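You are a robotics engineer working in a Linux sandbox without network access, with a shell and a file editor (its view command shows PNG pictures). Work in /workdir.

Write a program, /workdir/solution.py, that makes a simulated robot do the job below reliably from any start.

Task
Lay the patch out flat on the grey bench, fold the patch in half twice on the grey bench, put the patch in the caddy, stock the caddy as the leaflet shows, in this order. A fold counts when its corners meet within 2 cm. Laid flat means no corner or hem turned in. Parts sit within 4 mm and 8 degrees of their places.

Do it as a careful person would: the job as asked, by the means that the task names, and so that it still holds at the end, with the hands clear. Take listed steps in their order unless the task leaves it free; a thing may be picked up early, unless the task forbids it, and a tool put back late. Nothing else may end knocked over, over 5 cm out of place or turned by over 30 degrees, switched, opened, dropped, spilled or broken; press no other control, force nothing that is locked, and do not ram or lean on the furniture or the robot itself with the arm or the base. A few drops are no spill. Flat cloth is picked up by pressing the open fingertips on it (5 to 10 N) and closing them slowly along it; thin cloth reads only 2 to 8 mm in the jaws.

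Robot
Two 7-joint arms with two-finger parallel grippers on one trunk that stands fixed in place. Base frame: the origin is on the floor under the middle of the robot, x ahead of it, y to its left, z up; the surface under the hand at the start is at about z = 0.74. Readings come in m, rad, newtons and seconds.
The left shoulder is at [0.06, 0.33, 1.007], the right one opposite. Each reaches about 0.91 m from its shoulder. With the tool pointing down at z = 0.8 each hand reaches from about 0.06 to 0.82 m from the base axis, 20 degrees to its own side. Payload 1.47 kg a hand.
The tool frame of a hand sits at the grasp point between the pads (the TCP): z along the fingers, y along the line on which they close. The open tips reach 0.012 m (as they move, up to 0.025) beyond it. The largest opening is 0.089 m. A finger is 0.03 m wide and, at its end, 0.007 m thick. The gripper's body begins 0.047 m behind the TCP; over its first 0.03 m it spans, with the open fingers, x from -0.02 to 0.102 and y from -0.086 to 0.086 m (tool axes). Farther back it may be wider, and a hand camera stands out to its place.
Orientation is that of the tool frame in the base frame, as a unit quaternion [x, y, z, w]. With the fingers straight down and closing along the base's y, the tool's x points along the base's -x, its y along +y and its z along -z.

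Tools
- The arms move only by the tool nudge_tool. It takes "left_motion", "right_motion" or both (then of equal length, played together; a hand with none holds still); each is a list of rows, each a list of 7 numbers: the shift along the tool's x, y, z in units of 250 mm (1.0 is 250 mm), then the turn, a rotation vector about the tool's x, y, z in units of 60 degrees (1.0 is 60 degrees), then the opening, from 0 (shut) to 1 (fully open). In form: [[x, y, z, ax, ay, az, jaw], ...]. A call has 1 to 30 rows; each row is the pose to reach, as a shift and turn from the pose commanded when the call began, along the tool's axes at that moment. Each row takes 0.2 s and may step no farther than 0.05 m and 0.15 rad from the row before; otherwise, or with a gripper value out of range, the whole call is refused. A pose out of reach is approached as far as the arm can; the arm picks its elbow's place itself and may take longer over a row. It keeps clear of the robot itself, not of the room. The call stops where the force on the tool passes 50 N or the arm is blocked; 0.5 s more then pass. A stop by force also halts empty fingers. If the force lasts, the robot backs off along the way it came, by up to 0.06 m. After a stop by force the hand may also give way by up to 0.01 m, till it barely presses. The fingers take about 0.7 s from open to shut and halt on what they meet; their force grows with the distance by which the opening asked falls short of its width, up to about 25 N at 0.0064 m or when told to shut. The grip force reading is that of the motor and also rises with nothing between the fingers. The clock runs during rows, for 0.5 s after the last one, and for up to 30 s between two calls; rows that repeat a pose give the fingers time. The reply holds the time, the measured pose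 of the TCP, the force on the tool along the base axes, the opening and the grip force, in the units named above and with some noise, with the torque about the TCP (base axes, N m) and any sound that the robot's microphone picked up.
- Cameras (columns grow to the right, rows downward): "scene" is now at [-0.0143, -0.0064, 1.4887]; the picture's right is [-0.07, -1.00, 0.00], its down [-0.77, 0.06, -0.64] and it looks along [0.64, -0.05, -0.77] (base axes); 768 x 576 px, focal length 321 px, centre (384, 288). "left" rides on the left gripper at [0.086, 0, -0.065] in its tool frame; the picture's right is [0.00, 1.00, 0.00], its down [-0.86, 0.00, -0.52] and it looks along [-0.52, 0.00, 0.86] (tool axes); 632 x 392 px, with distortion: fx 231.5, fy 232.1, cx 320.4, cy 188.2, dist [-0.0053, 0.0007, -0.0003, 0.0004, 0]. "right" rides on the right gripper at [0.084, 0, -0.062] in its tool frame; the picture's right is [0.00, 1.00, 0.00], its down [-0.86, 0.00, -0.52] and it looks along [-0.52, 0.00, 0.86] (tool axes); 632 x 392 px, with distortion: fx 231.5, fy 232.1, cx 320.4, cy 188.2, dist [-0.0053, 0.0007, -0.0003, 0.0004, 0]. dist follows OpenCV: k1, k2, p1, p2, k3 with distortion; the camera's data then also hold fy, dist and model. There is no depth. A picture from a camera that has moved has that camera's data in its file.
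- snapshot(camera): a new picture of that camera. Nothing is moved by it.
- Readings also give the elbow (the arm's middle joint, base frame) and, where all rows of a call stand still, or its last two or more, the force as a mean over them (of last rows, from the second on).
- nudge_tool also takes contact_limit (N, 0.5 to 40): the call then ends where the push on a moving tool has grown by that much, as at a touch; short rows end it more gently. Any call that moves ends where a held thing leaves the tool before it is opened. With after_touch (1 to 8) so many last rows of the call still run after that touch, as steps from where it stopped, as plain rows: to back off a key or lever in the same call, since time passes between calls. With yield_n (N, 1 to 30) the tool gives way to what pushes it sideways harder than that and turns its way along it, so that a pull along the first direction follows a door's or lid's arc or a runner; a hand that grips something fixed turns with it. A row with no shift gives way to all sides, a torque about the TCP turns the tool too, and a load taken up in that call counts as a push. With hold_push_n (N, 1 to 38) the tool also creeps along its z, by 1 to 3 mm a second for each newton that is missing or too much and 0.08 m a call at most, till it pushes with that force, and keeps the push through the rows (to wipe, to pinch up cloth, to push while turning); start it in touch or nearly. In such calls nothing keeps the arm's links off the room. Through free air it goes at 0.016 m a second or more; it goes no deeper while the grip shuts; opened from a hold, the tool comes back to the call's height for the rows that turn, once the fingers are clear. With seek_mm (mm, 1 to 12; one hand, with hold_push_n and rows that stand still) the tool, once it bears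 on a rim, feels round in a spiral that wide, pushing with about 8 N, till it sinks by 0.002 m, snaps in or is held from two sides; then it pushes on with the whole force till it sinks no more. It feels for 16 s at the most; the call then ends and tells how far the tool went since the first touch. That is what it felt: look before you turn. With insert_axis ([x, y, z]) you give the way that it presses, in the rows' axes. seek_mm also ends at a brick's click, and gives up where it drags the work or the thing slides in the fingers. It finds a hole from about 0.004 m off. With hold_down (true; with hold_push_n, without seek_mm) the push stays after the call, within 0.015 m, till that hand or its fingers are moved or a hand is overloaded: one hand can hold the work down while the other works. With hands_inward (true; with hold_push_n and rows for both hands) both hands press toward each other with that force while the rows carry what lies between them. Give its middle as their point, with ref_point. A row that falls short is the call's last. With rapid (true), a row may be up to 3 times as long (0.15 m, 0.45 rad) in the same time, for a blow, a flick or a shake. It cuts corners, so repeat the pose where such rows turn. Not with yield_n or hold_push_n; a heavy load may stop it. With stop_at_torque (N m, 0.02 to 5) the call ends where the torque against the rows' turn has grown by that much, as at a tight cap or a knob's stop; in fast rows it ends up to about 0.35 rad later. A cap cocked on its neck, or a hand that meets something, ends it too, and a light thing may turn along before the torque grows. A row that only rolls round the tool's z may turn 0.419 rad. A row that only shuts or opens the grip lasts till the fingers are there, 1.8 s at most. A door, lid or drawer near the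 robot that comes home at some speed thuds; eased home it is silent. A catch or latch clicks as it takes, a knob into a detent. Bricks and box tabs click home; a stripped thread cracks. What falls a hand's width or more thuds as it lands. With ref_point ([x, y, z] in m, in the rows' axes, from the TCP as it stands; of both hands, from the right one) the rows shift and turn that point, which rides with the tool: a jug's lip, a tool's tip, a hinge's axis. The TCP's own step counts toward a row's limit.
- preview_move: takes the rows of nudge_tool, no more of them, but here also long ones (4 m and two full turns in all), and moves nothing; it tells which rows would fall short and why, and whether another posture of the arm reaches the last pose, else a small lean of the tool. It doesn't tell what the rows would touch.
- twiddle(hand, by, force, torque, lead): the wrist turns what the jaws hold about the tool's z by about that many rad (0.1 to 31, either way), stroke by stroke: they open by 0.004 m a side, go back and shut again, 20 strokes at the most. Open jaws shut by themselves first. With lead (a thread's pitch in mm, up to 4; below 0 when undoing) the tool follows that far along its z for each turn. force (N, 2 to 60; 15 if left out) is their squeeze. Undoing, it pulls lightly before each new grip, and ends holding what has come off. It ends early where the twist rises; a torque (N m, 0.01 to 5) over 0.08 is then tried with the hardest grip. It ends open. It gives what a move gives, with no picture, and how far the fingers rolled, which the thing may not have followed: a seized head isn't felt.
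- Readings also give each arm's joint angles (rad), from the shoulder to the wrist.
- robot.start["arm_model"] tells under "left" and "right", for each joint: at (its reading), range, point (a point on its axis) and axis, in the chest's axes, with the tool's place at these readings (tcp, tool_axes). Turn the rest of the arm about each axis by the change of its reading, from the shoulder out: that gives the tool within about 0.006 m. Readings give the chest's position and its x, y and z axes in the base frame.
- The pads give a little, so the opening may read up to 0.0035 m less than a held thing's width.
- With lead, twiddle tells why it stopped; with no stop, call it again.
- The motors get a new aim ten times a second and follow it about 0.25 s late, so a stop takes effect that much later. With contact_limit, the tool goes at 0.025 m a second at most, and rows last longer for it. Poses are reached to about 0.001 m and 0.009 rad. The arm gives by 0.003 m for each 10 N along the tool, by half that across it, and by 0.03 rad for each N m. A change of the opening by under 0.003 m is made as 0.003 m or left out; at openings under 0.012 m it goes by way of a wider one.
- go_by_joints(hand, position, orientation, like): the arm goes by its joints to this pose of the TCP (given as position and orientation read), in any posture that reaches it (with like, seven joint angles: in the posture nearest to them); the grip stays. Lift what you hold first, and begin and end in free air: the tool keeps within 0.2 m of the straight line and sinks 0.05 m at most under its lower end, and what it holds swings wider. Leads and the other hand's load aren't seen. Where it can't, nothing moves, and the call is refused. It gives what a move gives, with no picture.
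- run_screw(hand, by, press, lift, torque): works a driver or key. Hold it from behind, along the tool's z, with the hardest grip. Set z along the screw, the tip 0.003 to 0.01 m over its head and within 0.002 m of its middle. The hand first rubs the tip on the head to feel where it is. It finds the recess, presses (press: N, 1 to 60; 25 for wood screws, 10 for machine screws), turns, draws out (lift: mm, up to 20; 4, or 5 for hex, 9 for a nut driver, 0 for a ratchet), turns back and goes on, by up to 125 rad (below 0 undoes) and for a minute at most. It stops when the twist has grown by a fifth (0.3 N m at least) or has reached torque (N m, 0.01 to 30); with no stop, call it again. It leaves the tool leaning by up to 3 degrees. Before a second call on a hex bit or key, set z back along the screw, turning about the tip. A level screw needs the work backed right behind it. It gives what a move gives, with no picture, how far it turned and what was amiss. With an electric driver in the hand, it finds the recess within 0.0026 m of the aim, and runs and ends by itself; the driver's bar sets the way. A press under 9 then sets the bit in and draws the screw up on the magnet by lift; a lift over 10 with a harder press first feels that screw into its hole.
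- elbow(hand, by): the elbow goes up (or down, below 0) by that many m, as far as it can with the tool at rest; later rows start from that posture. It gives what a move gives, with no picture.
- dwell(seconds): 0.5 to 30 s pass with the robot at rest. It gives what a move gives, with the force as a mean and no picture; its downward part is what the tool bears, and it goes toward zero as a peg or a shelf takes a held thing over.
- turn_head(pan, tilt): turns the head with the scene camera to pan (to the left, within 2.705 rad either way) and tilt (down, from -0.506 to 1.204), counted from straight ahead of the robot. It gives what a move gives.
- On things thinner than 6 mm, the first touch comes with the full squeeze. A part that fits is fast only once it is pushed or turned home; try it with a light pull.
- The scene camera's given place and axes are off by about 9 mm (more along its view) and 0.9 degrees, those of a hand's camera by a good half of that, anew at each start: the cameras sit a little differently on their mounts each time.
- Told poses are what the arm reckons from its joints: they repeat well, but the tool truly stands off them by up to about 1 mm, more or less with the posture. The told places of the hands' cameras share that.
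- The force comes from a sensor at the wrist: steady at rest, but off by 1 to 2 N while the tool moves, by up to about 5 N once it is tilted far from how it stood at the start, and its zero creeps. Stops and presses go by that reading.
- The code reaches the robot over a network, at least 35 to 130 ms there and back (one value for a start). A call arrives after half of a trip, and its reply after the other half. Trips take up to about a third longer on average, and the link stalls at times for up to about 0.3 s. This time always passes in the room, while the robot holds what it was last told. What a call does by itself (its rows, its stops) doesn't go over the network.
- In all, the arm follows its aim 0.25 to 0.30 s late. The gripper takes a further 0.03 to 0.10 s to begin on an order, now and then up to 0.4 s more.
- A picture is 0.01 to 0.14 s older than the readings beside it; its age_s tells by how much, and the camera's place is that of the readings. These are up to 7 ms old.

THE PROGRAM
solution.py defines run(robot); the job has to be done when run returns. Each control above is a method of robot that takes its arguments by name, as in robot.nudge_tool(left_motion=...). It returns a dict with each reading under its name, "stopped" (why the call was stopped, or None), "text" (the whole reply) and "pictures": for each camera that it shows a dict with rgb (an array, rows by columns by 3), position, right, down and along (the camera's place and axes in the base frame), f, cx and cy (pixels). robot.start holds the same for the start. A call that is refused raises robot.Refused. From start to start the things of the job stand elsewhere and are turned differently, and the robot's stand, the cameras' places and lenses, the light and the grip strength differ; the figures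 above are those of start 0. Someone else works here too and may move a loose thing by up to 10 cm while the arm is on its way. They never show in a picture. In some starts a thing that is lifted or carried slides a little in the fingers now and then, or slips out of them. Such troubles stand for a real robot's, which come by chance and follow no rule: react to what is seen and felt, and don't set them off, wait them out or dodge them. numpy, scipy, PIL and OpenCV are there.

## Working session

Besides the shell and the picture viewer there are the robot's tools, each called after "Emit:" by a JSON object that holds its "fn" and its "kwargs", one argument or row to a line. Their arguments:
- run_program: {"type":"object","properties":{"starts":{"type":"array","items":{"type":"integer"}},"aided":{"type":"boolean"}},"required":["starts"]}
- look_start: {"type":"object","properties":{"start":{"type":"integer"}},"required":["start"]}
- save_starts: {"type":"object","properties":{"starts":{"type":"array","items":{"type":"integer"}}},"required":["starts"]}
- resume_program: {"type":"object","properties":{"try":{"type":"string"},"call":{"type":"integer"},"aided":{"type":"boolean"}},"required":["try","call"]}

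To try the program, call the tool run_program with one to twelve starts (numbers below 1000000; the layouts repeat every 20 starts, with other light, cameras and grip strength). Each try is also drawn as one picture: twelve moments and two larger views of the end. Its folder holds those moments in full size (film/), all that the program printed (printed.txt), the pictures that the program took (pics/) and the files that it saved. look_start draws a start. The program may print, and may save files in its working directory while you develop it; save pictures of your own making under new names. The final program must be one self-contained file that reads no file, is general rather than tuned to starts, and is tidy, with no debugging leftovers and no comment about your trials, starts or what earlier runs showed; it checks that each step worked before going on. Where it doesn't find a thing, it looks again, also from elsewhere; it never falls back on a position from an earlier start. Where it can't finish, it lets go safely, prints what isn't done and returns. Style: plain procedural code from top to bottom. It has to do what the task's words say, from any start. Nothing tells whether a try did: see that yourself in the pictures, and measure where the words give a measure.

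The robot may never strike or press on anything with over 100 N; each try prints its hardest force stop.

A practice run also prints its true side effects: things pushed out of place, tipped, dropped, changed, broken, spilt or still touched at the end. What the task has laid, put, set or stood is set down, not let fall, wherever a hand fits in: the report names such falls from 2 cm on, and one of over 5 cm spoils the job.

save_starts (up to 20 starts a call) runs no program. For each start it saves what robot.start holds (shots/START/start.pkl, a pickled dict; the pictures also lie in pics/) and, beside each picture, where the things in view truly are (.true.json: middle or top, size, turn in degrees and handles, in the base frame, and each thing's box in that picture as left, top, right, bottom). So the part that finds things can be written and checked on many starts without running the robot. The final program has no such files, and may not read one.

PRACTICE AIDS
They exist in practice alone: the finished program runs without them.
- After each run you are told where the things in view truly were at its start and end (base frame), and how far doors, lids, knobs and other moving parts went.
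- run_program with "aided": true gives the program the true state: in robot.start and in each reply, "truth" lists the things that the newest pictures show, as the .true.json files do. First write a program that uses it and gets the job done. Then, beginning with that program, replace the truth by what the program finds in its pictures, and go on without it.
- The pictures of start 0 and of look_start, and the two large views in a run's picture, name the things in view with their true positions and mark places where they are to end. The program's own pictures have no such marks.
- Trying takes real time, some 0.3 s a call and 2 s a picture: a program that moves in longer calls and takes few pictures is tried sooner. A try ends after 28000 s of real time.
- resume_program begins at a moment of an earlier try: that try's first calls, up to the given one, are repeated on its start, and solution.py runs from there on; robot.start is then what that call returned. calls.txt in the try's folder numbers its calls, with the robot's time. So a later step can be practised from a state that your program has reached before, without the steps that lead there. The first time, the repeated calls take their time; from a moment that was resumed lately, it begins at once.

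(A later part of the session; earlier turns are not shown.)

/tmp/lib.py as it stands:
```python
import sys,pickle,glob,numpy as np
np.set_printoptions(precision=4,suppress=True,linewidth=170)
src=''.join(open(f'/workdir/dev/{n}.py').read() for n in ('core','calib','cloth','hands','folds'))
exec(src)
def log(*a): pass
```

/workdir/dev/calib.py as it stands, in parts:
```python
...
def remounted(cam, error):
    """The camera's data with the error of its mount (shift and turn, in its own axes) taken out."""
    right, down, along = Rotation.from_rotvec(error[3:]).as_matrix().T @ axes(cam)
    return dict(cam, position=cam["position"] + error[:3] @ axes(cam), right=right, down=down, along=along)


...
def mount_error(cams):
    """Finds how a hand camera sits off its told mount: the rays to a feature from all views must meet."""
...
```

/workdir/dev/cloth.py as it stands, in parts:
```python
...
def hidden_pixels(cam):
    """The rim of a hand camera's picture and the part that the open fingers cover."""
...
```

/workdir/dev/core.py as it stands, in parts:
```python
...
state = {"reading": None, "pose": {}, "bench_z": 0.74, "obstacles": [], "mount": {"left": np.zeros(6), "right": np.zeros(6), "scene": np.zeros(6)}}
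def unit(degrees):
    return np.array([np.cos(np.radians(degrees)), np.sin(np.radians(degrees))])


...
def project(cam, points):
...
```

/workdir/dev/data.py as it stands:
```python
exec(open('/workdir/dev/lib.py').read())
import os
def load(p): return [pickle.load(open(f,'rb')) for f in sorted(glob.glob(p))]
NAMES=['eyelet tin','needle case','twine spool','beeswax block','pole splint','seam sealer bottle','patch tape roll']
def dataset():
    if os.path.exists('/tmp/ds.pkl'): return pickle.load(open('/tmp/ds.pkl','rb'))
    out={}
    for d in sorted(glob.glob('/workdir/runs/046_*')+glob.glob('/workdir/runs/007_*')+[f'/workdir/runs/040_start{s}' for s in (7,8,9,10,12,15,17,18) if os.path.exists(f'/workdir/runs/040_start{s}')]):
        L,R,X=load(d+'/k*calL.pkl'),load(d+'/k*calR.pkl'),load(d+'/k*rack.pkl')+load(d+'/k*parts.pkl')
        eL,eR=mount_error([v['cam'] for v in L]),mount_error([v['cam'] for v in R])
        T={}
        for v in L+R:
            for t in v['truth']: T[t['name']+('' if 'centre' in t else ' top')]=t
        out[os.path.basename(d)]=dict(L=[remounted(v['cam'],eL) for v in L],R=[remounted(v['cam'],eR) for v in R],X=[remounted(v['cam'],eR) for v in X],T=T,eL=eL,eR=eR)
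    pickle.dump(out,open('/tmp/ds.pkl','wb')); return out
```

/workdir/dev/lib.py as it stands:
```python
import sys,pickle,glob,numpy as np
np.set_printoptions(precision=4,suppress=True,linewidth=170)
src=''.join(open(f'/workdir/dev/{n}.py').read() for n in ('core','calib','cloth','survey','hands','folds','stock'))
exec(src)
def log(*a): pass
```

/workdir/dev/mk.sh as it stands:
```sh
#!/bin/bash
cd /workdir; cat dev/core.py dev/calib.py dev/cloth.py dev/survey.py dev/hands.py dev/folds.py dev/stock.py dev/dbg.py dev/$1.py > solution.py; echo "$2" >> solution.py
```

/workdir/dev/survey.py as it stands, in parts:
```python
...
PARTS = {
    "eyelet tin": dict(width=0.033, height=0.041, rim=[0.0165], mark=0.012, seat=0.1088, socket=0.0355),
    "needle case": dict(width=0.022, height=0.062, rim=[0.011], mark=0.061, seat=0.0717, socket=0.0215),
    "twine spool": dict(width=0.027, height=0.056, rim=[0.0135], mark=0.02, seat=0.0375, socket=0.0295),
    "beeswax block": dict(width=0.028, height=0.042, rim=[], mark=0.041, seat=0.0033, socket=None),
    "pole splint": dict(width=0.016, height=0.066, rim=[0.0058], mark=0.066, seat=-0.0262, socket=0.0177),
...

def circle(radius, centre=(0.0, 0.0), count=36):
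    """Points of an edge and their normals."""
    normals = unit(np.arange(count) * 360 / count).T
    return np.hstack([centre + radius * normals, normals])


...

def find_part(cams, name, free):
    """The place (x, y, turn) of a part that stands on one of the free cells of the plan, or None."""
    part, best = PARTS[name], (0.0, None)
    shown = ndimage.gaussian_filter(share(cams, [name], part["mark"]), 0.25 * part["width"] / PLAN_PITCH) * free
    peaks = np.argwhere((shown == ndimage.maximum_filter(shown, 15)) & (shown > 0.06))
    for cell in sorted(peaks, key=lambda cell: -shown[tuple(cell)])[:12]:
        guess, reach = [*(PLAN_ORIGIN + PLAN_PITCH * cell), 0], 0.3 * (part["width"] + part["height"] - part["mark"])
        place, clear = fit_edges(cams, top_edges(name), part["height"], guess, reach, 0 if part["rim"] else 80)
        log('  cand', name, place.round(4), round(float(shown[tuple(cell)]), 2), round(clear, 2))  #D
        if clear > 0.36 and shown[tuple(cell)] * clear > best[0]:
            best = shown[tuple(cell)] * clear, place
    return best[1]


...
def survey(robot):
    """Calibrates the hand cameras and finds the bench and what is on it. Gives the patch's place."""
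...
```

Emit:
{"fn": "run_program", "kwargs": {
  "starts": [113,101,119,104],
  "aided": true
}}

```text
start 113: the program ran to its end; ended at 240 s after 135 calls; force stops 0; side effects: none; picture: runs/048_start113/film.png
truly, at the start (base frame, m): patch middle [0.399, 0.217, 0.761], its own corners [[0.392, 0.223, 0.741], [0.305, 0.184, 0.765], [0.371, 0.26, 0.779], [0.515, 0.256, 0.741]], 24% lying open; grey bench top [0.575, 0.0, 0.74], turned -90.0 degrees; caddy top [0.393, -0.33, 0.746], turned -90.0 degrees; eyelet tin middle [0.494, -0.09, 0.76], turned -5.0 degrees; needle case middle [0.244, -0.222, 0.771], turned -126.0 degrees; twine spool middle [0.429, -0.045, 0.768], turned 169.0 degrees; beeswax block middle [0.52, 0.0, 0.761], turned -120.0 degrees; pole splint middle [0.408, -0.095, 0.773], turned -65.0 degrees; seam sealer bottle middle [0.473, 0.089, 0.775], turned 14.0 degrees; patch tape roll middle [0.271, -0.009, 0.755], turned 24.0 degrees; caddy middle [0.425, -0.33, 0.762], turned -90.0 degrees
truly, at the end (base frame, m): patch middle [0.399, 0.217, 0.761], its own corners [[0.392, 0.223, 0.741], [0.305, 0.184, 0.765], [0.371, 0.26, 0.779], [0.515, 0.256, 0.741]], 24% lying open; grey bench top [0.575, 0.0, 0.74], turned -90.0 degrees; caddy top [0.391, -0.328, 0.746], turned -90.0 degrees; eyelet tin middle [0.536, -0.219, 0.766], turned -3.0 degrees; needle case middle [0.536, -0.255, 0.777], turned 174.0 degrees; twine spool middle [0.536, -0.289, 0.774], turned 172.0 degrees; beeswax block middle [0.537, -0.323, 0.767], turned -90.0 degrees; pole splint middle [0.536, -0.352, 0.779], turned -70.0 degrees; seam sealer bottle middle [0.537, -0.382, 0.781], turned 22.0 degrees; patch tape roll middle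 [0.538, -0.429, 0.779], turned 27.0 degrees; caddy middle [0.423, -0.327, 0.762], turned -90.0 degrees; leaflet middle [0.754, -0.186, 0.873], turned -96.0 degrees

start 101: the program ran to its end; ended at 245 s after 134 calls; force stops 0; side effects: none; picture: runs/048_start101/film.png
truly, at the start (base frame, m): patch middle [0.472, 0.204, 0.758], its own corners [[0.459, 0.22, 0.741], [0.395, 0.153, 0.761], [0.431, 0.244, 0.76], [0.558, 0.289, 0.741]], 24% lying open; grey bench top [0.625, -0.1, 0.74], turned -90.0 degrees; caddy top [0.443, -0.43, 0.746], turned -90.0 degrees; eyelet tin middle [0.288, -0.298, 0.76], turned -111.0 degrees; needle case middle [0.478, -0.045, 0.771], turned 81.0 degrees; twine spool middle [0.316, -0.188, 0.768], turned 140.0 degrees; beeswax block middle [0.519, -0.195, 0.761], turned -178.0 degrees; pole splint middle [0.464, -0.13, 0.773], turned -53.0 degrees; seam sealer bottle middle [0.651, -0.198, 0.775], turned -32.0 degrees; patch tape roll middle [0.427, -0.19, 0.755], turned -143.0 degrees; caddy middle [0.475, -0.43, 0.762], turned -90.0 degrees; leaflet middle [0.804, -0.177, 0.873], turned -85.0 degrees
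truly, at the end (base frame, m): patch middle [0.472, 0.204, 0.758], its own corners [[0.459, 0.22, 0.741], [0.395, 0.153, 0.761], [0.431, 0.244, 0.76], [0.558, 0.289, 0.741]], 24% lying open; grey bench top [0.625, -0.1, 0.74], turned -90.0 degrees; caddy top [0.441, -0.428, 0.746], turned -90.0 degrees; eyelet tin middle [0.588, -0.319, 0.766], turned -149.0 degrees; needle case middle [0.588, -0.357, 0.777], turned 77.0 degrees; twine spool middle [0.587, -0.391, 0.774], turned 80.0 degrees; beeswax block middle [0.588, -0.426, 0.767], turned 89.0 degrees; pole splint middle [0.586, -0.455, 0.779], turned -50.0 degrees; seam sealer bottle middle [0.586, -0.484, 0.781], turned -34.0 degrees; patch tape roll middle [0.587, -0.531, 0.779], turned -144.0 degrees; caddy middle [0.473, -0.428, 0.762], turned -90.0 degrees; leaflet middle [0.804, -0.177, 0.873], turned -85.0 degrees

start 119: the program ran to its end; ended at 244 s after 133 calls; force stops 0; side effects: none; picture: runs/048_start119/film.png
truly, at the start (base frame, m): patch middle [0.55, 0.169, 0.756], its own corners [[0.544, 0.165, 0.741], [0.519, 0.061, 0.75], [0.537, 0.226, 0.778], [0.67, 0.255, 0.741]], 27% lying open; grey bench top [0.675, -0.1, 0.74], turned -90.0 degrees; caddy top [0.493, -0.43, 0.746], turned -90.0 degrees; eyelet tin middle [0.633, -0.022, 0.76], turned -160.0 degrees; needle case middle [0.573, -0.191, 0.771], turned 123.0 degrees; twine spool middle [0.662, -0.234, 0.768], turned -35.0 degrees; beeswax block middle [0.56, -0.124, 0.761], turned 160.0 degrees; pole splint middle [0.454, -0.17, 0.773], turned -127.0 degrees; seam sealer bottle middle [0.391, -0.164, 0.775], turned -56.0 degrees; patch tape roll middle [0.706, -0.121, 0.755], turned -110.0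 degrees; caddy middle [0.525, -0.43, 0.762], turned -90.0 degrees; leaflet middle [0.881, -0.285, 0.873], turned -86.0 degrees
truly, at the end (base frame, m): patch middle [0.55, 0.169, 0.756], its own corners [[0.544, 0.165, 0.741], [0.519, 0.061, 0.75], [0.537, 0.226, 0.778], [0.67, 0.255, 0.741]], 27% lying open; grey bench top [0.675, -0.1, 0.74], turned -90.0 degrees; caddy top [0.493, -0.429, 0.746], turned -90.0 degrees; eyelet tin middle [0.639, -0.32, 0.766], turned -159.0 degrees; needle case middle [0.639, -0.358, 0.777], turned 137.0 degrees; twine spool middle [0.639, -0.391, 0.774], turned -34.0 degrees; beeswax block middle [0.639, -0.426, 0.767], turned 90.0 degrees; pole splint middle [0.639, -0.454, 0.779], turned -130.0 degrees; seam sealer bottle middle [0.639, -0.485, 0.781], turned -53.0 degrees; patch tape roll middle [0.639, -0.532, 0.779], turned -108.0 degrees; caddy middle [0.525, -0.429, 0.762], turned -90.0 degrees; leaflet middle [0.881, -0.285, 0.873], turned -86.0 degrees

start 104: the program ran to its end; ended at 220 s after 130 calls; force stops 0; side effects: none; picture: runs/048_start104/film.png
truly, at the start (base frame, m): patch middle [0.528, 0.185, 0.758], its own corners [[0.528, 0.189, 0.741], [0.459, 0.133, 0.754], [0.498, 0.233, 0.784], [0.603, 0.302, 0.741]], 23% lying open; grey bench top [0.625, -0.05, 0.74], turned -90.0 degrees; caddy top [0.443, -0.38, 0.746], turned -90.0 degrees; eyelet tin middle [0.691, -0.098, 0.76], turned 45.0 degrees; needle case middle [0.619, -0.052, 0.771], turned -26.0 degrees; twine spool middle [0.584, 0.004, 0.768], turned -85.0 degrees; beeswax block middle [0.433, -0.172, 0.761], turned 9.0 degrees; pole splint middle [0.511, -0.221, 0.773], turned -88.0 degrees; seam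 sealer bottle middle [0.305, -0.095, 0.775], turned -106.0 degrees; patch tape roll middle [0.631, -0.184, 0.755], turned 83.0 degrees; caddy middle [0.475, -0.38, 0.762], turned -90.0 degrees
truly, at the end (base frame, m): patch middle [0.528, 0.185, 0.758], its own corners [[0.528, 0.189, 0.741], [0.459, 0.133, 0.754], [0.498, 0.233, 0.784], [0.603, 0.302, 0.741]], 23% lying open; grey bench top [0.625, -0.05, 0.74], turned -90.0 degrees; caddy top [0.443, -0.38, 0.746], turned -90.0 degrees; eyelet tin middle [0.588, -0.271, 0.766], turned 45.0 degrees; needle case middle [0.588, -0.307, 0.777], turned -22.0 degrees; twine spool middle [0.588, -0.343, 0.774], turned -90.0 degrees; beeswax block middle [0.588, -0.376, 0.767], turned -90.0 degrees; pole splint middle [0.588, -0.404, 0.779], turned -90.0 degrees; seam sealer bottle middle [0.512, -0.344, 0.781], turned -160.0 degrees; patch tape roll middle [0.588, -0.483, 0.779], turned 80.0 degrees; caddy middle [0.475, -0.38, 0.762], turned -90.0 degrees; leaflet middle [0.854, -0.225, 0.873], turned -87.0 degrees
```

```bash
cd /workdir; for s in 113 104; do echo == $s; grep -v 'cand\|^ *[0-9.]* (.*)  r\|^ *[0-9.]* (.*)  l\|^PIC ' runs/048_start$s/log.txt | sed -E "s/\{'name.*'centre': (\[[^]]*\]).*'yaw': ([-0-9.]*), 'tilt': ([0-9.]*).*/\1 \2 \3/" | cut -c1-260; done
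```

```text
== 113
mount [  4.2  -1.  -11.3 -14.8   4.6   7.1] 655 [0.21 0.22 0.25 0.52 0.33 0.51]
mount [  5.   -8.   -1.5  -9.3  -1.2 -13.5] 733 [0.16 0.2  0.49 0.44 0.36 0.67]
SURVEY 0.21966480000000002 0.62 0.15925000000000009 [0.40265874 0.2187982 ] [ 0.4253 -0.3288  0.078 ] {'eyelet tin': [0.4929, -0.0885, 0.0], 'twine spool': [0.4287, -0.0445, 0.0], 'beeswax block': [0.519, 0.0004, -30.34], 'seam sealer bottle': [0.4717, 0.0893,
HEADING eyelet tin -91 az 29 room 0.0120
PICK eyelet tin [ 0.4933 -0.0883  0.    ] 0.54 [0.494, -0.09, 0.76] -5.0 0
PICK eyelet tin [ 0.4935 -0.0884  0.    ] 0.47 [0.494, -0.09, 0.76] -5.0 0
GRIP eyelet tin 0.0336 25.8 [-0.5, -0.1, 0.0]
  MOVED eyelet tin [ 0.494 -0.09   0.76 ] [ 0.538 -0.221  0.856] 0 -4.0
INHAND eyelet tin [-0.7 -1. ] foot -0.7 tilt 0 yaw -4.0
CADDY [ 0.425  -0.329   0.0348] 0.47 0.0336
SOCKET [ 0.4251 -0.329   0.0348] 0.68
  83.0 (  121) stopped in row 10 (right hand): the force on the tool changed by as much as was asked; the commanded pose now lies on the row's line, as far along as the tool got r [0.5381, -0.2207, 0.7957] [-90.0, 0.0, 0.0] F[-0.3, 0.1, 0.5] w0.0336 g25.6 q[-0
DOWN eyelet tin foot 0.0061 [-0.3, 0.1, 0.5] [-0.01, -0.04, 0.0] stopped in row 10 (right hand): the force on the tool changed by as much as was asked; the commanded pose now lies on the row's line, as far along as the tool got
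  MOVED eyelet tin [ 0.538 -0.221  0.856] [ 0.538 -0.221  0.766] 0 -3.0
DONE eyelet tin True [-0.0014 -0.0002] 0.43 [0.538, -0.221, 0.766] -3.0 0
HEADING needle case -29 az 31 room 0.0120
PICK needle case [ 0.2437 -0.2205  0.    ] 0.48 [0.244, -0.222, 0.771] -126.0 0
PICK needle case [ 0.2429 -0.2214  0.    ] 0.52 [0.244, -0.222, 0.771] -126.0 0
GRIP needle case 0.0217 25.1 [0.1, 0.2, -0.1]
  MOVED needle case [ 0.244 -0.222  0.771] [ 0.539 -0.258  0.865] 0 174.0
INHAND needle case [-0.5 -0.8] foot -0.6 tilt 0 yaw 174.0
CADDY [ 0.425  -0.3285  0.0683] 0.59 0.0217
SOCKET [ 0.4252 -0.3287  0.0683] 0.68
 107.3 (  156) stopped in row 10 (right hand): the force on the tool changed by as much as was asked; the commanded pose now lies on the row's line, as far along as the tool got r [0.5382, -0.2567, 0.7965] [-90.0, 0.0, 0.0] F[-0.2, -0.2, 0.7] w0.0217 g25.3 q[0
DOWN needle case foot 0.0064 [-0.2, -0.2, 0.7] [0.0, -0.06, 0.01] stopped in row 10 (right hand): the force on the tool changed by as much as was asked; the commanded pose now lies on the row's line, as far along as the tool got
  MOVED needle case [ 0.539 -0.258  0.865] [ 0.538 -0.258  0.777] 0 174.0
DONE needle case True [-0.0011 -0.0002] 0.44 [0.538, -0.258, 0.777] 174.0 0
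HEADING twine spool -92 az 38 room 0.0120
PICK twine spool [ 0.4286 -0.0446  0.    ] 0.7 [0.429, -0.045, 0.768] 169.0 0
PICK twine spool [ 0.4279 -0.0445  0.    ] 0.56 [0.429, -0.045, 0.768] 169.0 0
GRIP twine spool 0.0272 27.0 [0.0, -0.1, -0.1]
  MOVED twine spool [ 0.429 -0.045  0.768] [ 0.539 -0.292  0.862] 0 172.0
INHAND twine spool [ 0.5 -1.1] foot -0.6 tilt 0 yaw 172.0
CADDY [ 0.425  -0.3284  0.1285] 0.68 0.0272
SOCKET [ 0.4252 -0.3288  0.1285] 0.67
 128.4 (  189) stopped in row 10 (right hand): the force on the tool changed by as much as was asked; the commanded pose now lies on the row's line, as far along as the tool got r [0.5384, -0.2908, 0.7961] [-90.0, -0.0, 0.0] F[0.0, 0.1, 0.7] w0.0272 g26.9 q[0.
DOWN twine spool foot 0.0061 [0.0, 0.1, 0.7] [-0.06, -0.05, 0.01] stopped in row 10 (right hand): the force on the tool changed by as much as was asked; the commanded pose now lies on the row's line, as far along as the tool got
  MOVED twine spool [ 0.539 -0.292  0.862] [ 0.538 -0.291  0.774] 0 172.0
DONE twine spool True [-0.0012  0.0003] 0.65 [0.538, -0.291, 0.774] 172.0 0
HEADING beeswax block -120 az 36 room 0.0120
PICK beeswax block [ 5.19300e-01  6.00000e-04 -3.11635e+01] 0.57 [0.52, 0.0, 0.761] -120.0 0
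PICK beeswax block [ 5.19100e-01  6.00000e-04 -3.00415e+01] 0.5 [0.52, 0.0, 0.761] -120.0 0
GRIP beeswax block 0.0279 26.8 [-0.1, 0.1, 0.2]
  MOVED beeswax block [0.52  0.    0.761] [ 0.54  -0.325  0.855] 0 -90.0
INHAND beeswax block [-0.4 -0.2] foot 0.2 tilt 0 yaw -90.0
CADDY [ 0.4252 -0.3281  0.0195] 0.67 0.0279
SOCKET [ 0.4252 -0.3281  0.0195] 0.7
 150.6 (  225) stopped in row 10 (right hand): the force on the tool changed by as much as was asked; the commanded pose now lies on the row's line, as far along as the tool got r [0.5396, -0.3248, 0.7961] [-90.0, 0.0, 0.0] F[-0.1, 0.2, 0.7] w0.0279 g27.1 q[0.
DOWN beeswax block foot 0.0062 [-0.1, 0.2, 0.7] [-0.05, -0.02, 0.01] stopped in row 10 (right hand): the force on the tool changed by as much as was asked; the commanded pose now lies on the row's line, as far along as the tool got
  MOVED beeswax block [ 0.54  -0.325  0.855] [ 0.539 -0.325  0.767] 0 -90.0
DONE beeswax block True [-0.0001  0.0003] 0.56 [0.539, -0.325, 0.767] -90.0 0
HEADING pole splint -86 az 34 room 0.0120
PICK pole splint [ 0.4079 -0.094   0.    ] 0.8 [0.408, -0.095, 0.773] -65.0 0
PICK pole splint [ 0.4077 -0.0943  0.    ] 0.78 [0.408, -0.095, 0.773] -65.0 0
GRIP pole splint 0.016 27.4 [-0.1, 0.2, 0.1]
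  MOVED pole splint [ 0.408 -0.095  0.773] [ 0.54  -0.354  0.869] 0 -69.0
INHAND pole splint [ 0.2 -0.2] foot -0.5 tilt 0 yaw -69.0
CADDY [ 0.4248 -0.3286  0.1853] 0.7 0.016
SOCKET [ 0.4249 -0.3282  0.1853] 0.75
 172.3 (  260) stopped in row 9 (right hand): the force on the tool changed by as much as was asked; the commanded pose now lies on the row's line, as far along as the tool got r [0.5386, -0.3542, 0.7967] [-90.0, 0.0, 0.0] F[-0.2, 0.1, 0.6] w0.016 g27.6 q[0.2,
DOWN pole splint foot 0.0065 [-0.2, 0.1, 0.6] [-0.03, -0.04, 0.0] stopped in row 9 (right hand): the force on the tool changed by as much as was asked; the commanded pose now lies on the row's line, as far along as the tool got
  MOVED pole splint [ 0.54  -0.354  0.869] [ 0.538 -0.354  0.779] 0 -70.0
DONE pole splint True [-0.0003  0.0006] 0.78 [0.538, -0.354, 0.779] -70.0 0
HEADING seam sealer bottle -94 az 46 room 0.0120
PICK seam sealer bottle [0.4714 0.0844 0.    ] 0.55 [0.473, 0.089, 0.775] 14.0 0
PICK seam sealer bottle [0.4709 0.0803 0.    ] 0.51 [0.473, 0.089, 0.775] 14.0 0
GRIP seam sealer bottle 0.0236 27.2 [0.0, 0.2, 0.4]
  MOVED seam sealer bottle [0.473 0.089 0.775] [ 0.537 -0.379  0.867] 0 21.0
INHAND seam sealer bottle [-0.3  6.4] foot -2.1 tilt 0 yaw 21.0
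CADDY [ 0.4246 -0.3282  0.3038] 0.6 0.0236
SOCKET [ 0.4248 -0.3278  0.3038] 0.73
 194.7 (  299) stopped in row 6 (right hand): the force on the tool changed by as much as was asked; the commanded pose now lies on the row's line, as far along as the tool got r [0.5389, -0.3844, 0.8159] [-90.0, -0.0, 0.0] F[-0.1, 0.1, 0.8] w0.0236 g26.6 q[0.
DOWN seam sealer bottle foot 0.0258 [-0.1, 0.1, 0.8] [0.02, -0.06, 0.0] stopped in row 6 (right hand): the force on the tool changed by as much as was asked; the commanded pose now lies on the row's line, as far along as the tool got
 202.4 (  316) stopped in row 3 (right hand): it sank and bears again, or is held from two sides; the commanded pose is now the measured one r [0.5371, -0.3886, 0.7977] [-90.0, -0.0, -0.0] F[-0.6, 0.0, 0.9] w0.0236 g27.4 q[0.2, 0.3, -0.3, 2.2, 0.1, 0.7, 1.3] t
SEEK seam sealer bottle foot 0.0076 [-0.0014 -0.004 ]
  MOVED eyelet tin [ 0.538 -0.221  0.766] [ 0.536 -0.219  0.766] 0 -3.0
  MOVED needle case [ 0.538 -0.257  0.777] [ 0.536 -0.255  0.777] 0 173.0
  MOVED twine spool [ 0.538 -0.291  0.774] [ 0.536 -0.289  0.774] 0 171.0
  MOVED beeswax block [ 0.539 -0.325  0.767] [ 0.537 -0.323  0.767] 0 -90.0
  MOVED pole splint [ 0.538 -0.354  0.779] [ 0.536 -0.352  0.779] 0 -70.0
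  MOVED seam sealer bottle [ 0.537 -0.379  0.867] [ 0.536 -0.383  0.781] 0 22.0
  MOVED caddy [ 0.425 -0.33   0.762] [ 0.422 -0.328  0.762] 0 -90.0
DONE seam sealer bottle True [-0.0031 -0.0066] 0.54 [0.536, -0.383, 0.781] 22.0 0
HEADING patch tape roll -93 az 57 room 0.0120
PICK patch tape roll [ 0.2705 -0.0087  0.    ] 0.69 [0.271, -0.009, 0.755] 24.0 0
PICK patch tape roll [ 0.2704 -0.0086  0.    ] 0.63 [0.271, -0.009, 0.755] 24.0 0
GRIP patch tape roll 0.0435 26.2 [-0.3, 0.0, 0.5]
  MOVED patch tape roll [ 0.271 -0.009  0.755] [ 0.538 -0.432  0.849] 0 27.0
INHAND patch tape roll [-0.4 -0.6] foot -1.1 tilt 0 yaw 27.0
CADDY [ 0.4302 -0.327  -0.0755] 0.41 0.0435
 225.1 (  350) stopped in row 5 (right hand): the force on the tool changed by as much as was asked; the commanded pose now lies on the row's line, as far along as the tool got r [0.5434, -0.43, 0.8157] [-90.0, 0.0, -0.0] F[-0.2, 0.3, 0.5] w0.0435 g25.8 q[0.1,
DOWN patch tape roll foot 0.0442 [-0.2, 0.3, 0.5] [-0.03, -0.06, 0.0] stopped in row 5 (right hand): the force on the tool changed by as much as was asked; the commanded pose now lies on the row's line, as far along as the tool got
 237.1 (  382) stopped in row 3 (right hand): it sank and bears again, or is held from two sides; the commanded pose is now the measured one r [0.5381, -0.4284, 0.7956] [-90.0, 0.0, -0.0] F[-0.6, 0.1, 0.1] w0.0435 g26.4 q[0.1, 0.3, -0.3, 2.2, 0.1, 0.6, 1.3] th
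SEEK patch tape roll foot 0.0241 [-0.0054  0.0017]
  MOVED patch tape roll [ 0.538 -0.432  0.849] [ 0.538 -0.429  0.779] 0 27.0
DONE patch tape roll True [-0.0061  0.0017] 0.59 [0.538, -0.429, 0.779] 27.0 0
== 104
mount [ -3.8   6.1   9.2   4.9  -8.4 -10.1] 362 [0.24 0.23 0.45 0.52 0.47 0.63]
mount [ 3.  -4.7 -9.  -3.3  0.9 -0.2] 725 [0.15 0.2  0.57 0.36 0.27 0.75]
SURVEY 0.2689352000000001 0.574 0.07812304 [0.53791756 0.18683798] [ 0.47649992 -0.38061997  0.1365    ] {'eyelet tin': [0.6913, -0.0983, 0.0], 'twine spool': [0.5839, 0.0031, 0.0], 'beeswax block': [0.433, -0.173, -80.54], 'seam sealer bottle': [0.3055, -0.09
HEADING eyelet tin -90 az 20 room 0.0120
PICK eyelet tin [ 0.6909 -0.0993  0.    ] 0.5 [0.691, -0.098, 0.76] 45.0 0
PICK eyelet tin [ 0.6903 -0.0989  0.    ] 0.4 [0.691, -0.098, 0.76] 45.0 0
GRIP eyelet tin 0.0331 26.4 [0.2, -0.4, 0.4]
  MOVED eyelet tin [ 0.691 -0.098  0.76 ] [ 0.589 -0.269  0.856] 1 45.0
INHAND eyelet tin [-0.3  2.1] foot 0.7 tilt 1 yaw 45.0
CADDY [ 0.4756 -0.3806  0.0792] 0.53 0.0331
SOCKET [ 0.4757 -0.3806  0.0792] 0.71
  85.4 (  126) stopped in row 9 (right hand): the force on the tool changed by as much as was asked; the commanded pose now lies on the row's line, as far along as the tool got r [0.5894, -0.2716, 0.7952] [-90.0, 0.0, -0.0] F[0.8, -0.2, 0.2] w0.0331 g27.0 q[-0
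DOWN eyelet tin foot 0.0056 [0.8, -0.2, 0.2] [0.04, 0.04, 0.0] stopped in row 9 (right hand): the force on the tool changed by as much as was asked; the commanded pose now lies on the row's line, as far along as the tool got
  MOVED eyelet tin [ 0.589 -0.269  0.856] [ 0.589 -0.27   0.766] 0 45.0
DONE eyelet tin True [-0.0007  0.    ] 0.42 [0.589, -0.27, 0.766] 45.0 0
HEADING needle case -94 az 26 room 0.0120
PICK needle case [ 0.6193 -0.0527  0.    ] 0.46 [0.619, -0.052, 0.771] -26.0 0
PICK needle case [ 0.6192 -0.0529  0.    ] 0.47 [0.619, -0.052, 0.771] -26.0 0
GRIP needle case 0.0216 27.2 [0.2, -0.2, 0.4]
  MOVED needle case [ 0.619 -0.052  0.771] [ 0.589 -0.307  0.866] 1 -22.0
INHAND needle case [0.  2.1] foot 0.0 tilt 1 yaw -22.0
CADDY [ 0.4755 -0.3809  0.2278] 0.67 0.0216
SOCKET [ 0.4756 -0.3812  0.2278] 0.72
 107.1 (  160) stopped in row 9 (right hand): the force on the tool changed by as much as was asked; the commanded pose now lies on the row's line, as far along as the tool got r [0.5889, -0.3087, 0.7961] [-90.0, -0.0, 0.0] F[0.8, -0.3, 0.8] w0.0216 g27.7 q[-0
DOWN needle case foot 0.0060 [0.8, -0.3, 0.8] [0.06, 0.11, 0.0] stopped in row 9 (right hand): the force on the tool changed by as much as was asked; the commanded pose now lies on the row's line, as far along as the tool got
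  MOVED needle case [ 0.589 -0.307  0.866] [ 0.589 -0.307  0.777] 0 -22.0
DONE needle case True [-0.0006  0.0012] 0.46 [0.589, -0.307, 0.777] -22.0 0
HEADING twine spool -88 az 32 room 0.0120
PICK twine spool [0.5837 0.0031 0.    ] 0.7 [0.584, 0.004, 0.768] -85.0 0
PICK twine spool [0.5834 0.0033 0.    ] 0.63 [0.584, 0.004, 0.768] -85.0 0
GRIP twine spool 0.0268 26.0 [0.7, 0.0, -0.1]
  MOVED twine spool [0.584 0.004 0.768] [ 0.588 -0.343  0.858] 2 -89.0
INHAND twine spool [-0.6  0.4] foot -3.8 tilt 2 yaw -89.0
CADDY [ 0.475  -0.3809  0.3135] 0.72 0.0268
SOCKET [ 0.4752 -0.381   0.3135] 0.72
 130.1 (  198) stopped in row 10 (right hand): the force on the tool changed by as much as was asked; the commanded pose now lies on the row's line, as far along as the tool got r [0.5884, -0.3426, 0.8004] [-90.0, 0.0, -0.0] F[0.6, 0.0, 0.7] w0.0268 g25.8 q[-0
DOWN twine spool foot 0.0104 [0.6, 0.0, 0.7] [0.05, -0.01, 0.0] stopped in row 10 (right hand): the force on the tool changed by as much as was asked; the commanded pose now lies on the row's line, as far along as the tool got
  MOVED twine spool [ 0.588 -0.343  0.858] [ 0.588 -0.343  0.774] 0 -90.0
DONE twine spool True [-0.0008 -0.0016] 0.7 [0.588, -0.343, 0.774] -90.0 0
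HEADING beeswax block 9 az 23 room 0.0120
PICK beeswax block [  0.4328  -0.173  -80.945 ] 0.71 [0.433, -0.172, 0.761] 9.0 0
PICK beeswax block [  0.4334  -0.1734 -80.486 ] 0.63 [0.433, -0.172, 0.761] 9.0 0
GRIP beeswax block 0.0279 25.8 [0.2, -0.2, 0.2]
  MOVED beeswax block [ 0.433 -0.172  0.761] [ 0.589 -0.377  0.855] 0 -89.0
INHAND beeswax block [ 0.2 -0.3] foot -0.2 tilt 0 yaw -89.0
CADDY [ 0.4747 -0.3805 -0.0465] 0.71 0.0279
SOCKET [ 0.4748 -0.3805 -0.0465] 0.74
 154.6 (  235) stopped in row 9 (right hand): the force on the tool changed by as much as was asked; the commanded pose now lies on the row's line, as far along as the tool got r [0.5887, -0.3765, 0.7959] [-90.0, 0.0, 0.0] F[0.5, -0.4, 0.4] w0.0279 g26.4 q[-0.
DOWN beeswax block foot 0.0060 [0.5, -0.4, 0.4] [0.02, 0.06, 0.0] stopped in row 9 (right hand): the force on the tool changed by as much as was asked; the commanded pose now lies on the row's line, as far along as the tool got
  MOVED beeswax block [ 0.589 -0.377  0.855] [ 0.588 -0.376  0.767] 0 -90.0
DONE beeswax block True [-0.0003  0.    ] 0.64 [0.588, -0.376, 0.767] -90.0 0
HEADING pole splint -87 az 13 room 0.0120
PICK pole splint [ 0.5108 -0.222   0.    ] 0.83 [0.511, -0.221, 0.773] -88.0 0
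PICK pole splint [ 0.5106 -0.2223  0.    ] 0.79 [0.511, -0.221, 0.773] -88.0 0
GRIP pole splint 0.016 26.3 [0.8, 0.0, -0.2]
  MOVED pole splint [ 0.511 -0.221  0.773] [ 0.589 -0.404  0.868] 0 -91.0
INHAND pole splint [0.6 2.2] foot -0.6 tilt 0 yaw -91.0
CADDY [ 0.4746 -0.381   0.349 ] 0.73 0.016
SOCKET [ 0.4748 -0.3807  0.349 ] 0.77
 175.8 (  270) stopped in row 9 (right hand): the force on the tool changed by as much as was asked; the commanded pose now lies on the row's line, as far along as the tool got r [0.5889, -0.406, 0.7966] [-90.0, -0.0, 0.0] F[1.0, -0.2, 0.8] w0.016 g26.4 q[-0.4
DOWN pole splint foot 0.0064 [1.0, -0.2, 0.8] [0.0, 0.09, 0.01] stopped in row 9 (right hand): the force on the tool changed by as much as was asked; the commanded pose now lies on the row's line, as far along as the tool got
  MOVED pole splint [ 0.589 -0.404  0.868] [ 0.588 -0.404  0.779] 0 -90.0
DONE pole splint True [-0.0004  0.0005] 0.83 [0.588, -0.404, 0.779] -90.0 0
HEADING seam sealer bottle -16 az 44 room 0.0120
PICK seam sealer bottle [ 0.3046 -0.0957  0.    ] 0.58 [0.305, -0.095, 0.775] -106.0 0
PICK seam sealer bottle [ 0.3046 -0.096   0.    ] 0.64 [0.305, -0.095, 0.775] -106.0 0
GRIP seam sealer bottle 0.0237 26.6 [0.3, -0.3, 0.2]
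 194.9 (  300) stopped in row 12 (right hand): the held thing left the tool; the commanded pose is now the measured one r [0.5571, -0.3998, 0.8851] [-81.0, 0.0, 0.0] F[0.3, 0.0, 0.2] w0.0127 g0.1 q[-0.4, 0.2, 0.3, 2.0, -0.1, 0.9, 1.3] stopped in row 12 (right 
  MOVED seam sealer bottle [ 0.305 -0.095  0.775] [ 0.512 -0.344  0.781] 0 -160.0
INHAND seam sealer bottle [-45.1  55.8] foot -89.0 tilt 0 yaw -160.0
CADDY [ 0.474  -0.3815  0.2815] 0.69 0.0127
DONE seam sealer bottle False [-0.0044  0.0084] 0.4 [0.512, -0.344, 0.781] -160.0 0
HEADING patch tape roll -86 az 14 room 0.0120
PICK patch tape roll [ 0.6306 -0.1854  0.    ] 0.65 [0.631, -0.184, 0.755] 83.0 0
PICK patch tape roll [ 0.6303 -0.1854  0.    ] 0.62 [0.631, -0.184, 0.755] 83.0 0
GRIP patch tape roll 0.0432 27.1 [0.5, 0.2, 0.1]
  MOVED patch tape roll [ 0.631 -0.184  0.755] [ 0.59  -0.484  0.847] 0 79.0
INHAND patch tape roll [0.  0.5] foot -1.0 tilt 0 yaw 79.0
CADDY [ 0.4738 -0.3812  0.111 ] 0.43 0.0432
 217.5 (  338) stopped in row 9 (right hand): the force on the tool changed by as much as was asked; the commanded pose now lies on the row's line, as far along as the tool got r [0.5882, -0.4835, 0.8009] [-90.0, 0.0, -0.0] F[0.9, 0.1, 0.5] w0.0432 g26.6 q[-0.
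DOWN patch tape roll foot 0.0294 [0.9, 0.1, 0.5] [-0.05, 0.09, 0.0] stopped in row 9 (right hand): the force on the tool changed by as much as was asked; the commanded pose now lies on the row's line, as far along as the tool got
  MOVED patch tape roll [ 0.59  -0.484  0.847] [ 0.588 -0.483  0.779] 0 80.0
DONE patch tape roll True [-0.0001 -0.0002] 0.63 [0.588, -0.483, 0.779] 80.0 0
```

```bash
cd /workdir; cat > /tmp/t.py <<'E'
exec(open('/workdir/dev/data.py').read())
d='/workdir/runs/048_start113'
P=load(d+'/k*pick.pkl'); S=load(d+'/k*seat.pkl'); Dn=load(d+'/k*done.pkl')
rows=[]
for L in (P[0::2],P[1::2],S,Dn):
    rows.append(np.hstack([v['cam']['rgb'][60:360,200:440] for v in L]))
cv2.imwrite('/tmp/m.png',np.vstack(rows)[...,::-1])
E
python3 /tmp/t.py
```

```text
(no output)
```

View /tmp/m.png

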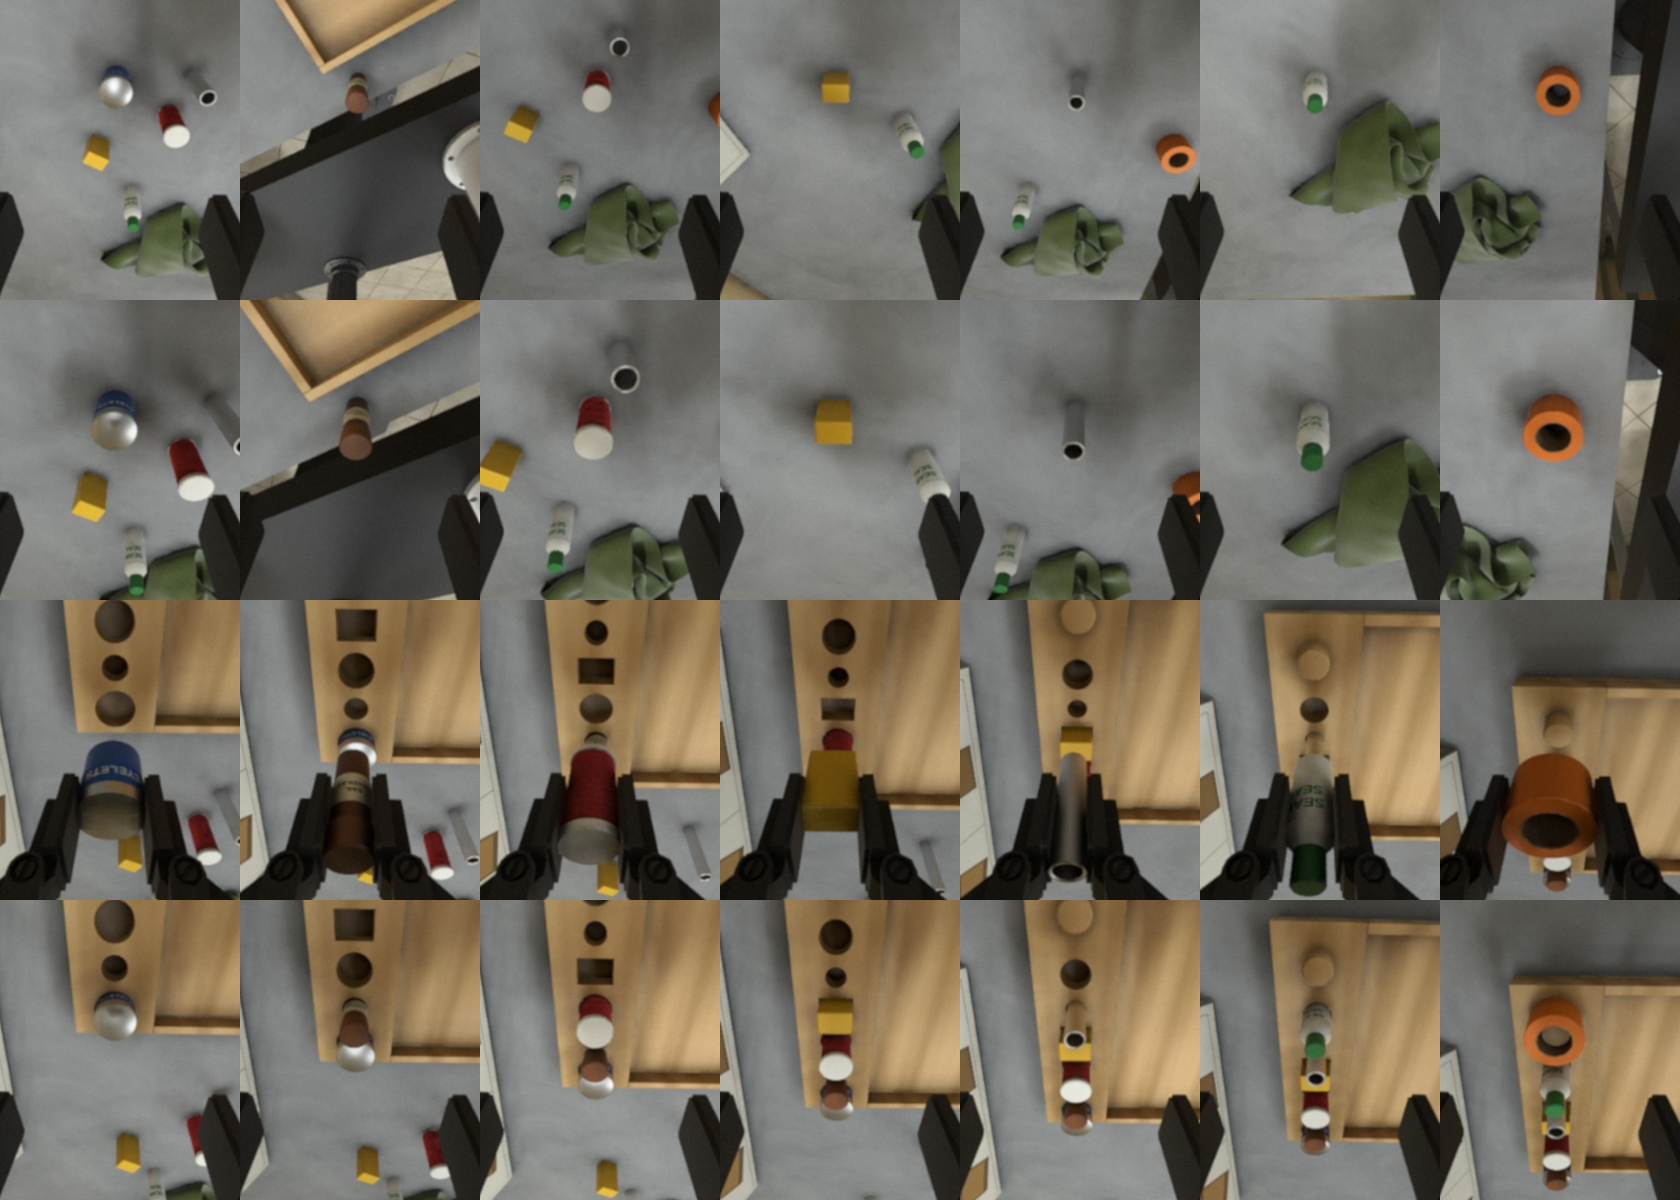

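```bash
cd /workdir; python3 - <<'E'
s=open('dev/survey.py').read()
a=s.index('def circle('); b=s.index('def find_part(')
s=s[:a]+'''def circle(radius, height, depth=0.0, centre=(0.0, 0.0), count=36):
    """Points of an edge: place, normal, height, and how much lower the outline runs where that side faces the camera."""
    return np.array([[*(centre + radius * unit(way)), *unit(way), height, depth] for way in np.arange(count) * 360 / count])


def rectangle(size, height, depth=0.0, centre=(0.0, 0.0), count=9):
    return np.array([[*(centre + np.array(size) / 2 * (unit(way) + t * unit(way + 90))), *unit(way), height, depth]
                     for way in (0, 90, 180, 270) for t in np.linspace(-0.85, 0.85, count)])


def contrast(cams, edges, level, places):
    """How clearly the views show the edges of a thing that stands on a level, for each of the places (x, y, turn)."""
    spin, total, count = np.exp(1j * np.radians(places[:, 2:])), 0.0, 0.0
    points, normals = edges[:, :2] @ [1, 1j] * spin + places[:, :2] @ [[1], [1j]], edges[:, 2:4] @ [1, 1j] * spin
    for cam in cams:
        if "smooth" not in cam:
            smooth = cv2.GaussianBlur(cam["rgb"].astype(np.float32), (0, 0), 0.6)
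            cam["smooth"] = np.dstack([smooth / np.median(smooth), ~hidden_pixels(cam)]).astype(np.float32)
        facing = ((cam["position"][:2] @ [1, 1j] - points) / normals).real > 0
        z = state["bench_z"] + level + edges[:, 4] - facing * edges[:, 5]
        pixel = np.hypot(np.abs(points - cam["position"][:2] @ [1, 1j]), cam["position"][2] - z) / cam["f"]
        sides = []
        for side in (points - pixel * normals, points + pixel * normals):
            uv = project(cam, np.dstack([side.real, side.imag, z])).astype(np.float32)
            sides.append(cv2.remap(cam["smooth"], uv[..., 0], uv[..., 1], cv2.INTER_CUBIC))
        seen, step = sides[0][..., 3] * sides[1][..., 3] > 0.9, np.linalg.norm((sides[0] - sides[1])[..., :3], axis=2)
        total, count = total + np.sum(seen * step / (step + 0.3), 1), count + np.sum(seen, 1)
    return total / np.maximum(count, 0.6 * len(edges))


def fit_edges(cams, edges, level, guess, reach, swing=0.0):
    """The place near a guess at which the edges show best, and how well they do."""
    best, steps = np.array(guess, float), max(4, int(reach / 0.0012))
    for _ in range(4):
        shifts = np.linspace(-reach, reach, 2 * steps + 1)
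        places = best + np.stack(np.meshgrid(shifts, shifts, np.unique(np.linspace(-swing, swing, 9))), -1).reshape(-1, 3)
        scores = contrast(cams, edges, level, places)
        best, reach, swing, steps = places[np.argmax(scores)], 1.2 * reach / steps, 0.3 * swing, 3
    return best, scores.max()


'''+s[b:]
open('dev/survey.py','w').write(s)
E
cat > /tmp/t.py <<'E'
exec(open('/workdir/dev/data.py').read())
runs=sorted(glob.glob('/workdir/runs/048_*'))
def tr(v,n): return [t for t in v['truth'] if t['name']==n and 'centre' in t][0]
data={n:[] for n in NAMES}; C=[]
for d in runs:
    P=load(d+'/k*pick.pkl'); R=load(d+'/k*calR.pkl'); e=mount_error([v['cam'] for v in R]); Rc=[remounted(v['cam'],e) for v in R]
    for k,n in enumerate(NAMES):
        t=tr(P[2*k],n); data[n].append(([{a:b for a,b in v['cam'].items() if a!='smooth'} for v in P[2*k:2*k+2]]+Rc,t))
    C.append((Rc,tr(R[0],'caddy')))
def opt(make,x0,items,sw):
    pl=[np.array([*t['centre'][:2],t['yaw']+90 if sw else 0]) for c,t in items]
    x=np.array(x0,float)
    for it in range(3):
        pl=[fit_edges(c,make(x),0,p,.002,sw)[0] for (c,t),p in zip(items,pl)]
        f=lambda x:-np.mean([contrast(c,make(x),0,p[None]) for (c,t),p in zip(items,pl)])
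        r=optimize.minimize(f,x,method='Nelder-Mead',options=dict(initial_simplex=x+np.vstack([0*x,.001*np.eye(len(x))]),xatol=5e-5,fatol=1e-4)); x=r.x
    print(np.round(1000*x,1),round(-r.fun,3),[np.round(1000*(p[:2]-t['centre'][:2]),1).tolist() for (c,t),p in zip(items,pl)])
for n,r,ds in (('eyelet tin',.0165,(0,.005,.041)),('needle case',.011,(0,.017)),('twine spool',.0135,(0,.003)),('pole splint',.0058,(0,)),('pole splint',.008,(0,)),('seam sealer bottle',.007,(.012,)),('patch tape roll',.022,(0,.03)),('patch tape roll',.0125,(0,))):
    for dp in ds:
        print(n,end=' '); opt(lambda x:circle(*x),[r,PARTS[n]['height'],dp],data[n],0)
for dp in (0,.042): print('wax',end=' '); opt(lambda x:rectangle(x[:2],x[2],x[3]),[.028,.02,.042,dp],data['beeswax block'],2)
print('caddy',end=' '); opt(lambda x:rectangle(x[:2],x[2],x[3]),[.3,.266,.024,.024],C,.5)
E
python3 /tmp/t.py
```

```text
eyelet tin [16.9 42.   2.5] 0.583 [[-1.5, -1.8], [-0.3, -0.3], [-0.4, 1.6], [-0.6, -2.5]]
eyelet tin [16.9 41.3  2.2] 0.581 [[-1.9, -1.7], [0.0, 0.3], [-0.2, 2.1], [-0.4, -1.8]]
eyelet tin [16.9 41.6 40.7] 0.517 [[-1.2, -2.0], [0.0, -0.1], [0.2, 1.4], [-0.3, -2.3]]
needle case [11.4 60.5 -1.2] 0.557 [[0.2, -2.8], [0.3, -0.2], [-0.7, 0.8], [-0.4, -1.0]]
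needle case [10.4 63.1 21.4] 0.633 [[0.1, -2.6], [0.2, -0.7], [-0.2, 0.7], [-0.4, -1.3]]
twine spool [13.6 55.9  2.8] 0.758 [[-1.2, -2.0], [-0.3, -0.2], [-0.3, 0.7], [-1.5, -1.4]]
twine spool [13.6 55.6  2.9] 0.759 [[-1.3, -1.9], [-0.2, 0.0], [-0.2, 0.9], [-1.4, -1.3]]
pole splint [ 5.4 66.9  1.5] 0.806 [[-0.9, -1.9], [0.0, -0.8], [0.2, 0.9], [-0.5, -1.6]]
pole splint [ 5.5 66.   0.6] 0.804 [[-0.8, -1.7], [0.2, -0.6], [0.3, 1.1], [-0.6, -1.3]]
seam sealer bottle [ 7.1 70.7 13.9] 0.689 [[-0.7, -2.4], [0.3, -1.0], [-0.6, 0.5], [-0.4, -1.2]]
patch tape roll [21.7 29.8  0.4] 0.645 [[-0.9, -2.4], [-0.5, -1.0], [0.0, 0.4], [-0.9, -1.8]]
patch tape roll [21.8 29.4 28.9] 0.604 [[-0.9, -2.6], [-0.2, -0.9], [-0.1, 0.7], [-0.4, -1.7]]
patch tape roll [12.5 30.   0. ] 0.769 [[-0.9, -2.5], [-0.5, -0.9], [-0.2, 0.5], [-0.6, -1.7]]
wax [27.4 19.1 41.9  0.1] 0.671 [[-1.4, -2.8], [-0.0, -1.0], [-0.5, 0.6], [-1.2, -1.7]]
wax [27.2 18.9 41.9 41. ] 0.615 [[-1.1, -2.7], [0.0, -0.9], [-0.2, 0.8], [-0.9, -1.7]]
caddy [299.5 265.1  24.5  24.8] 0.621 [[-1.6, -3.4], [0.4, -0.8], [0.0, 0.7], [-1.4, 0.2]]
```

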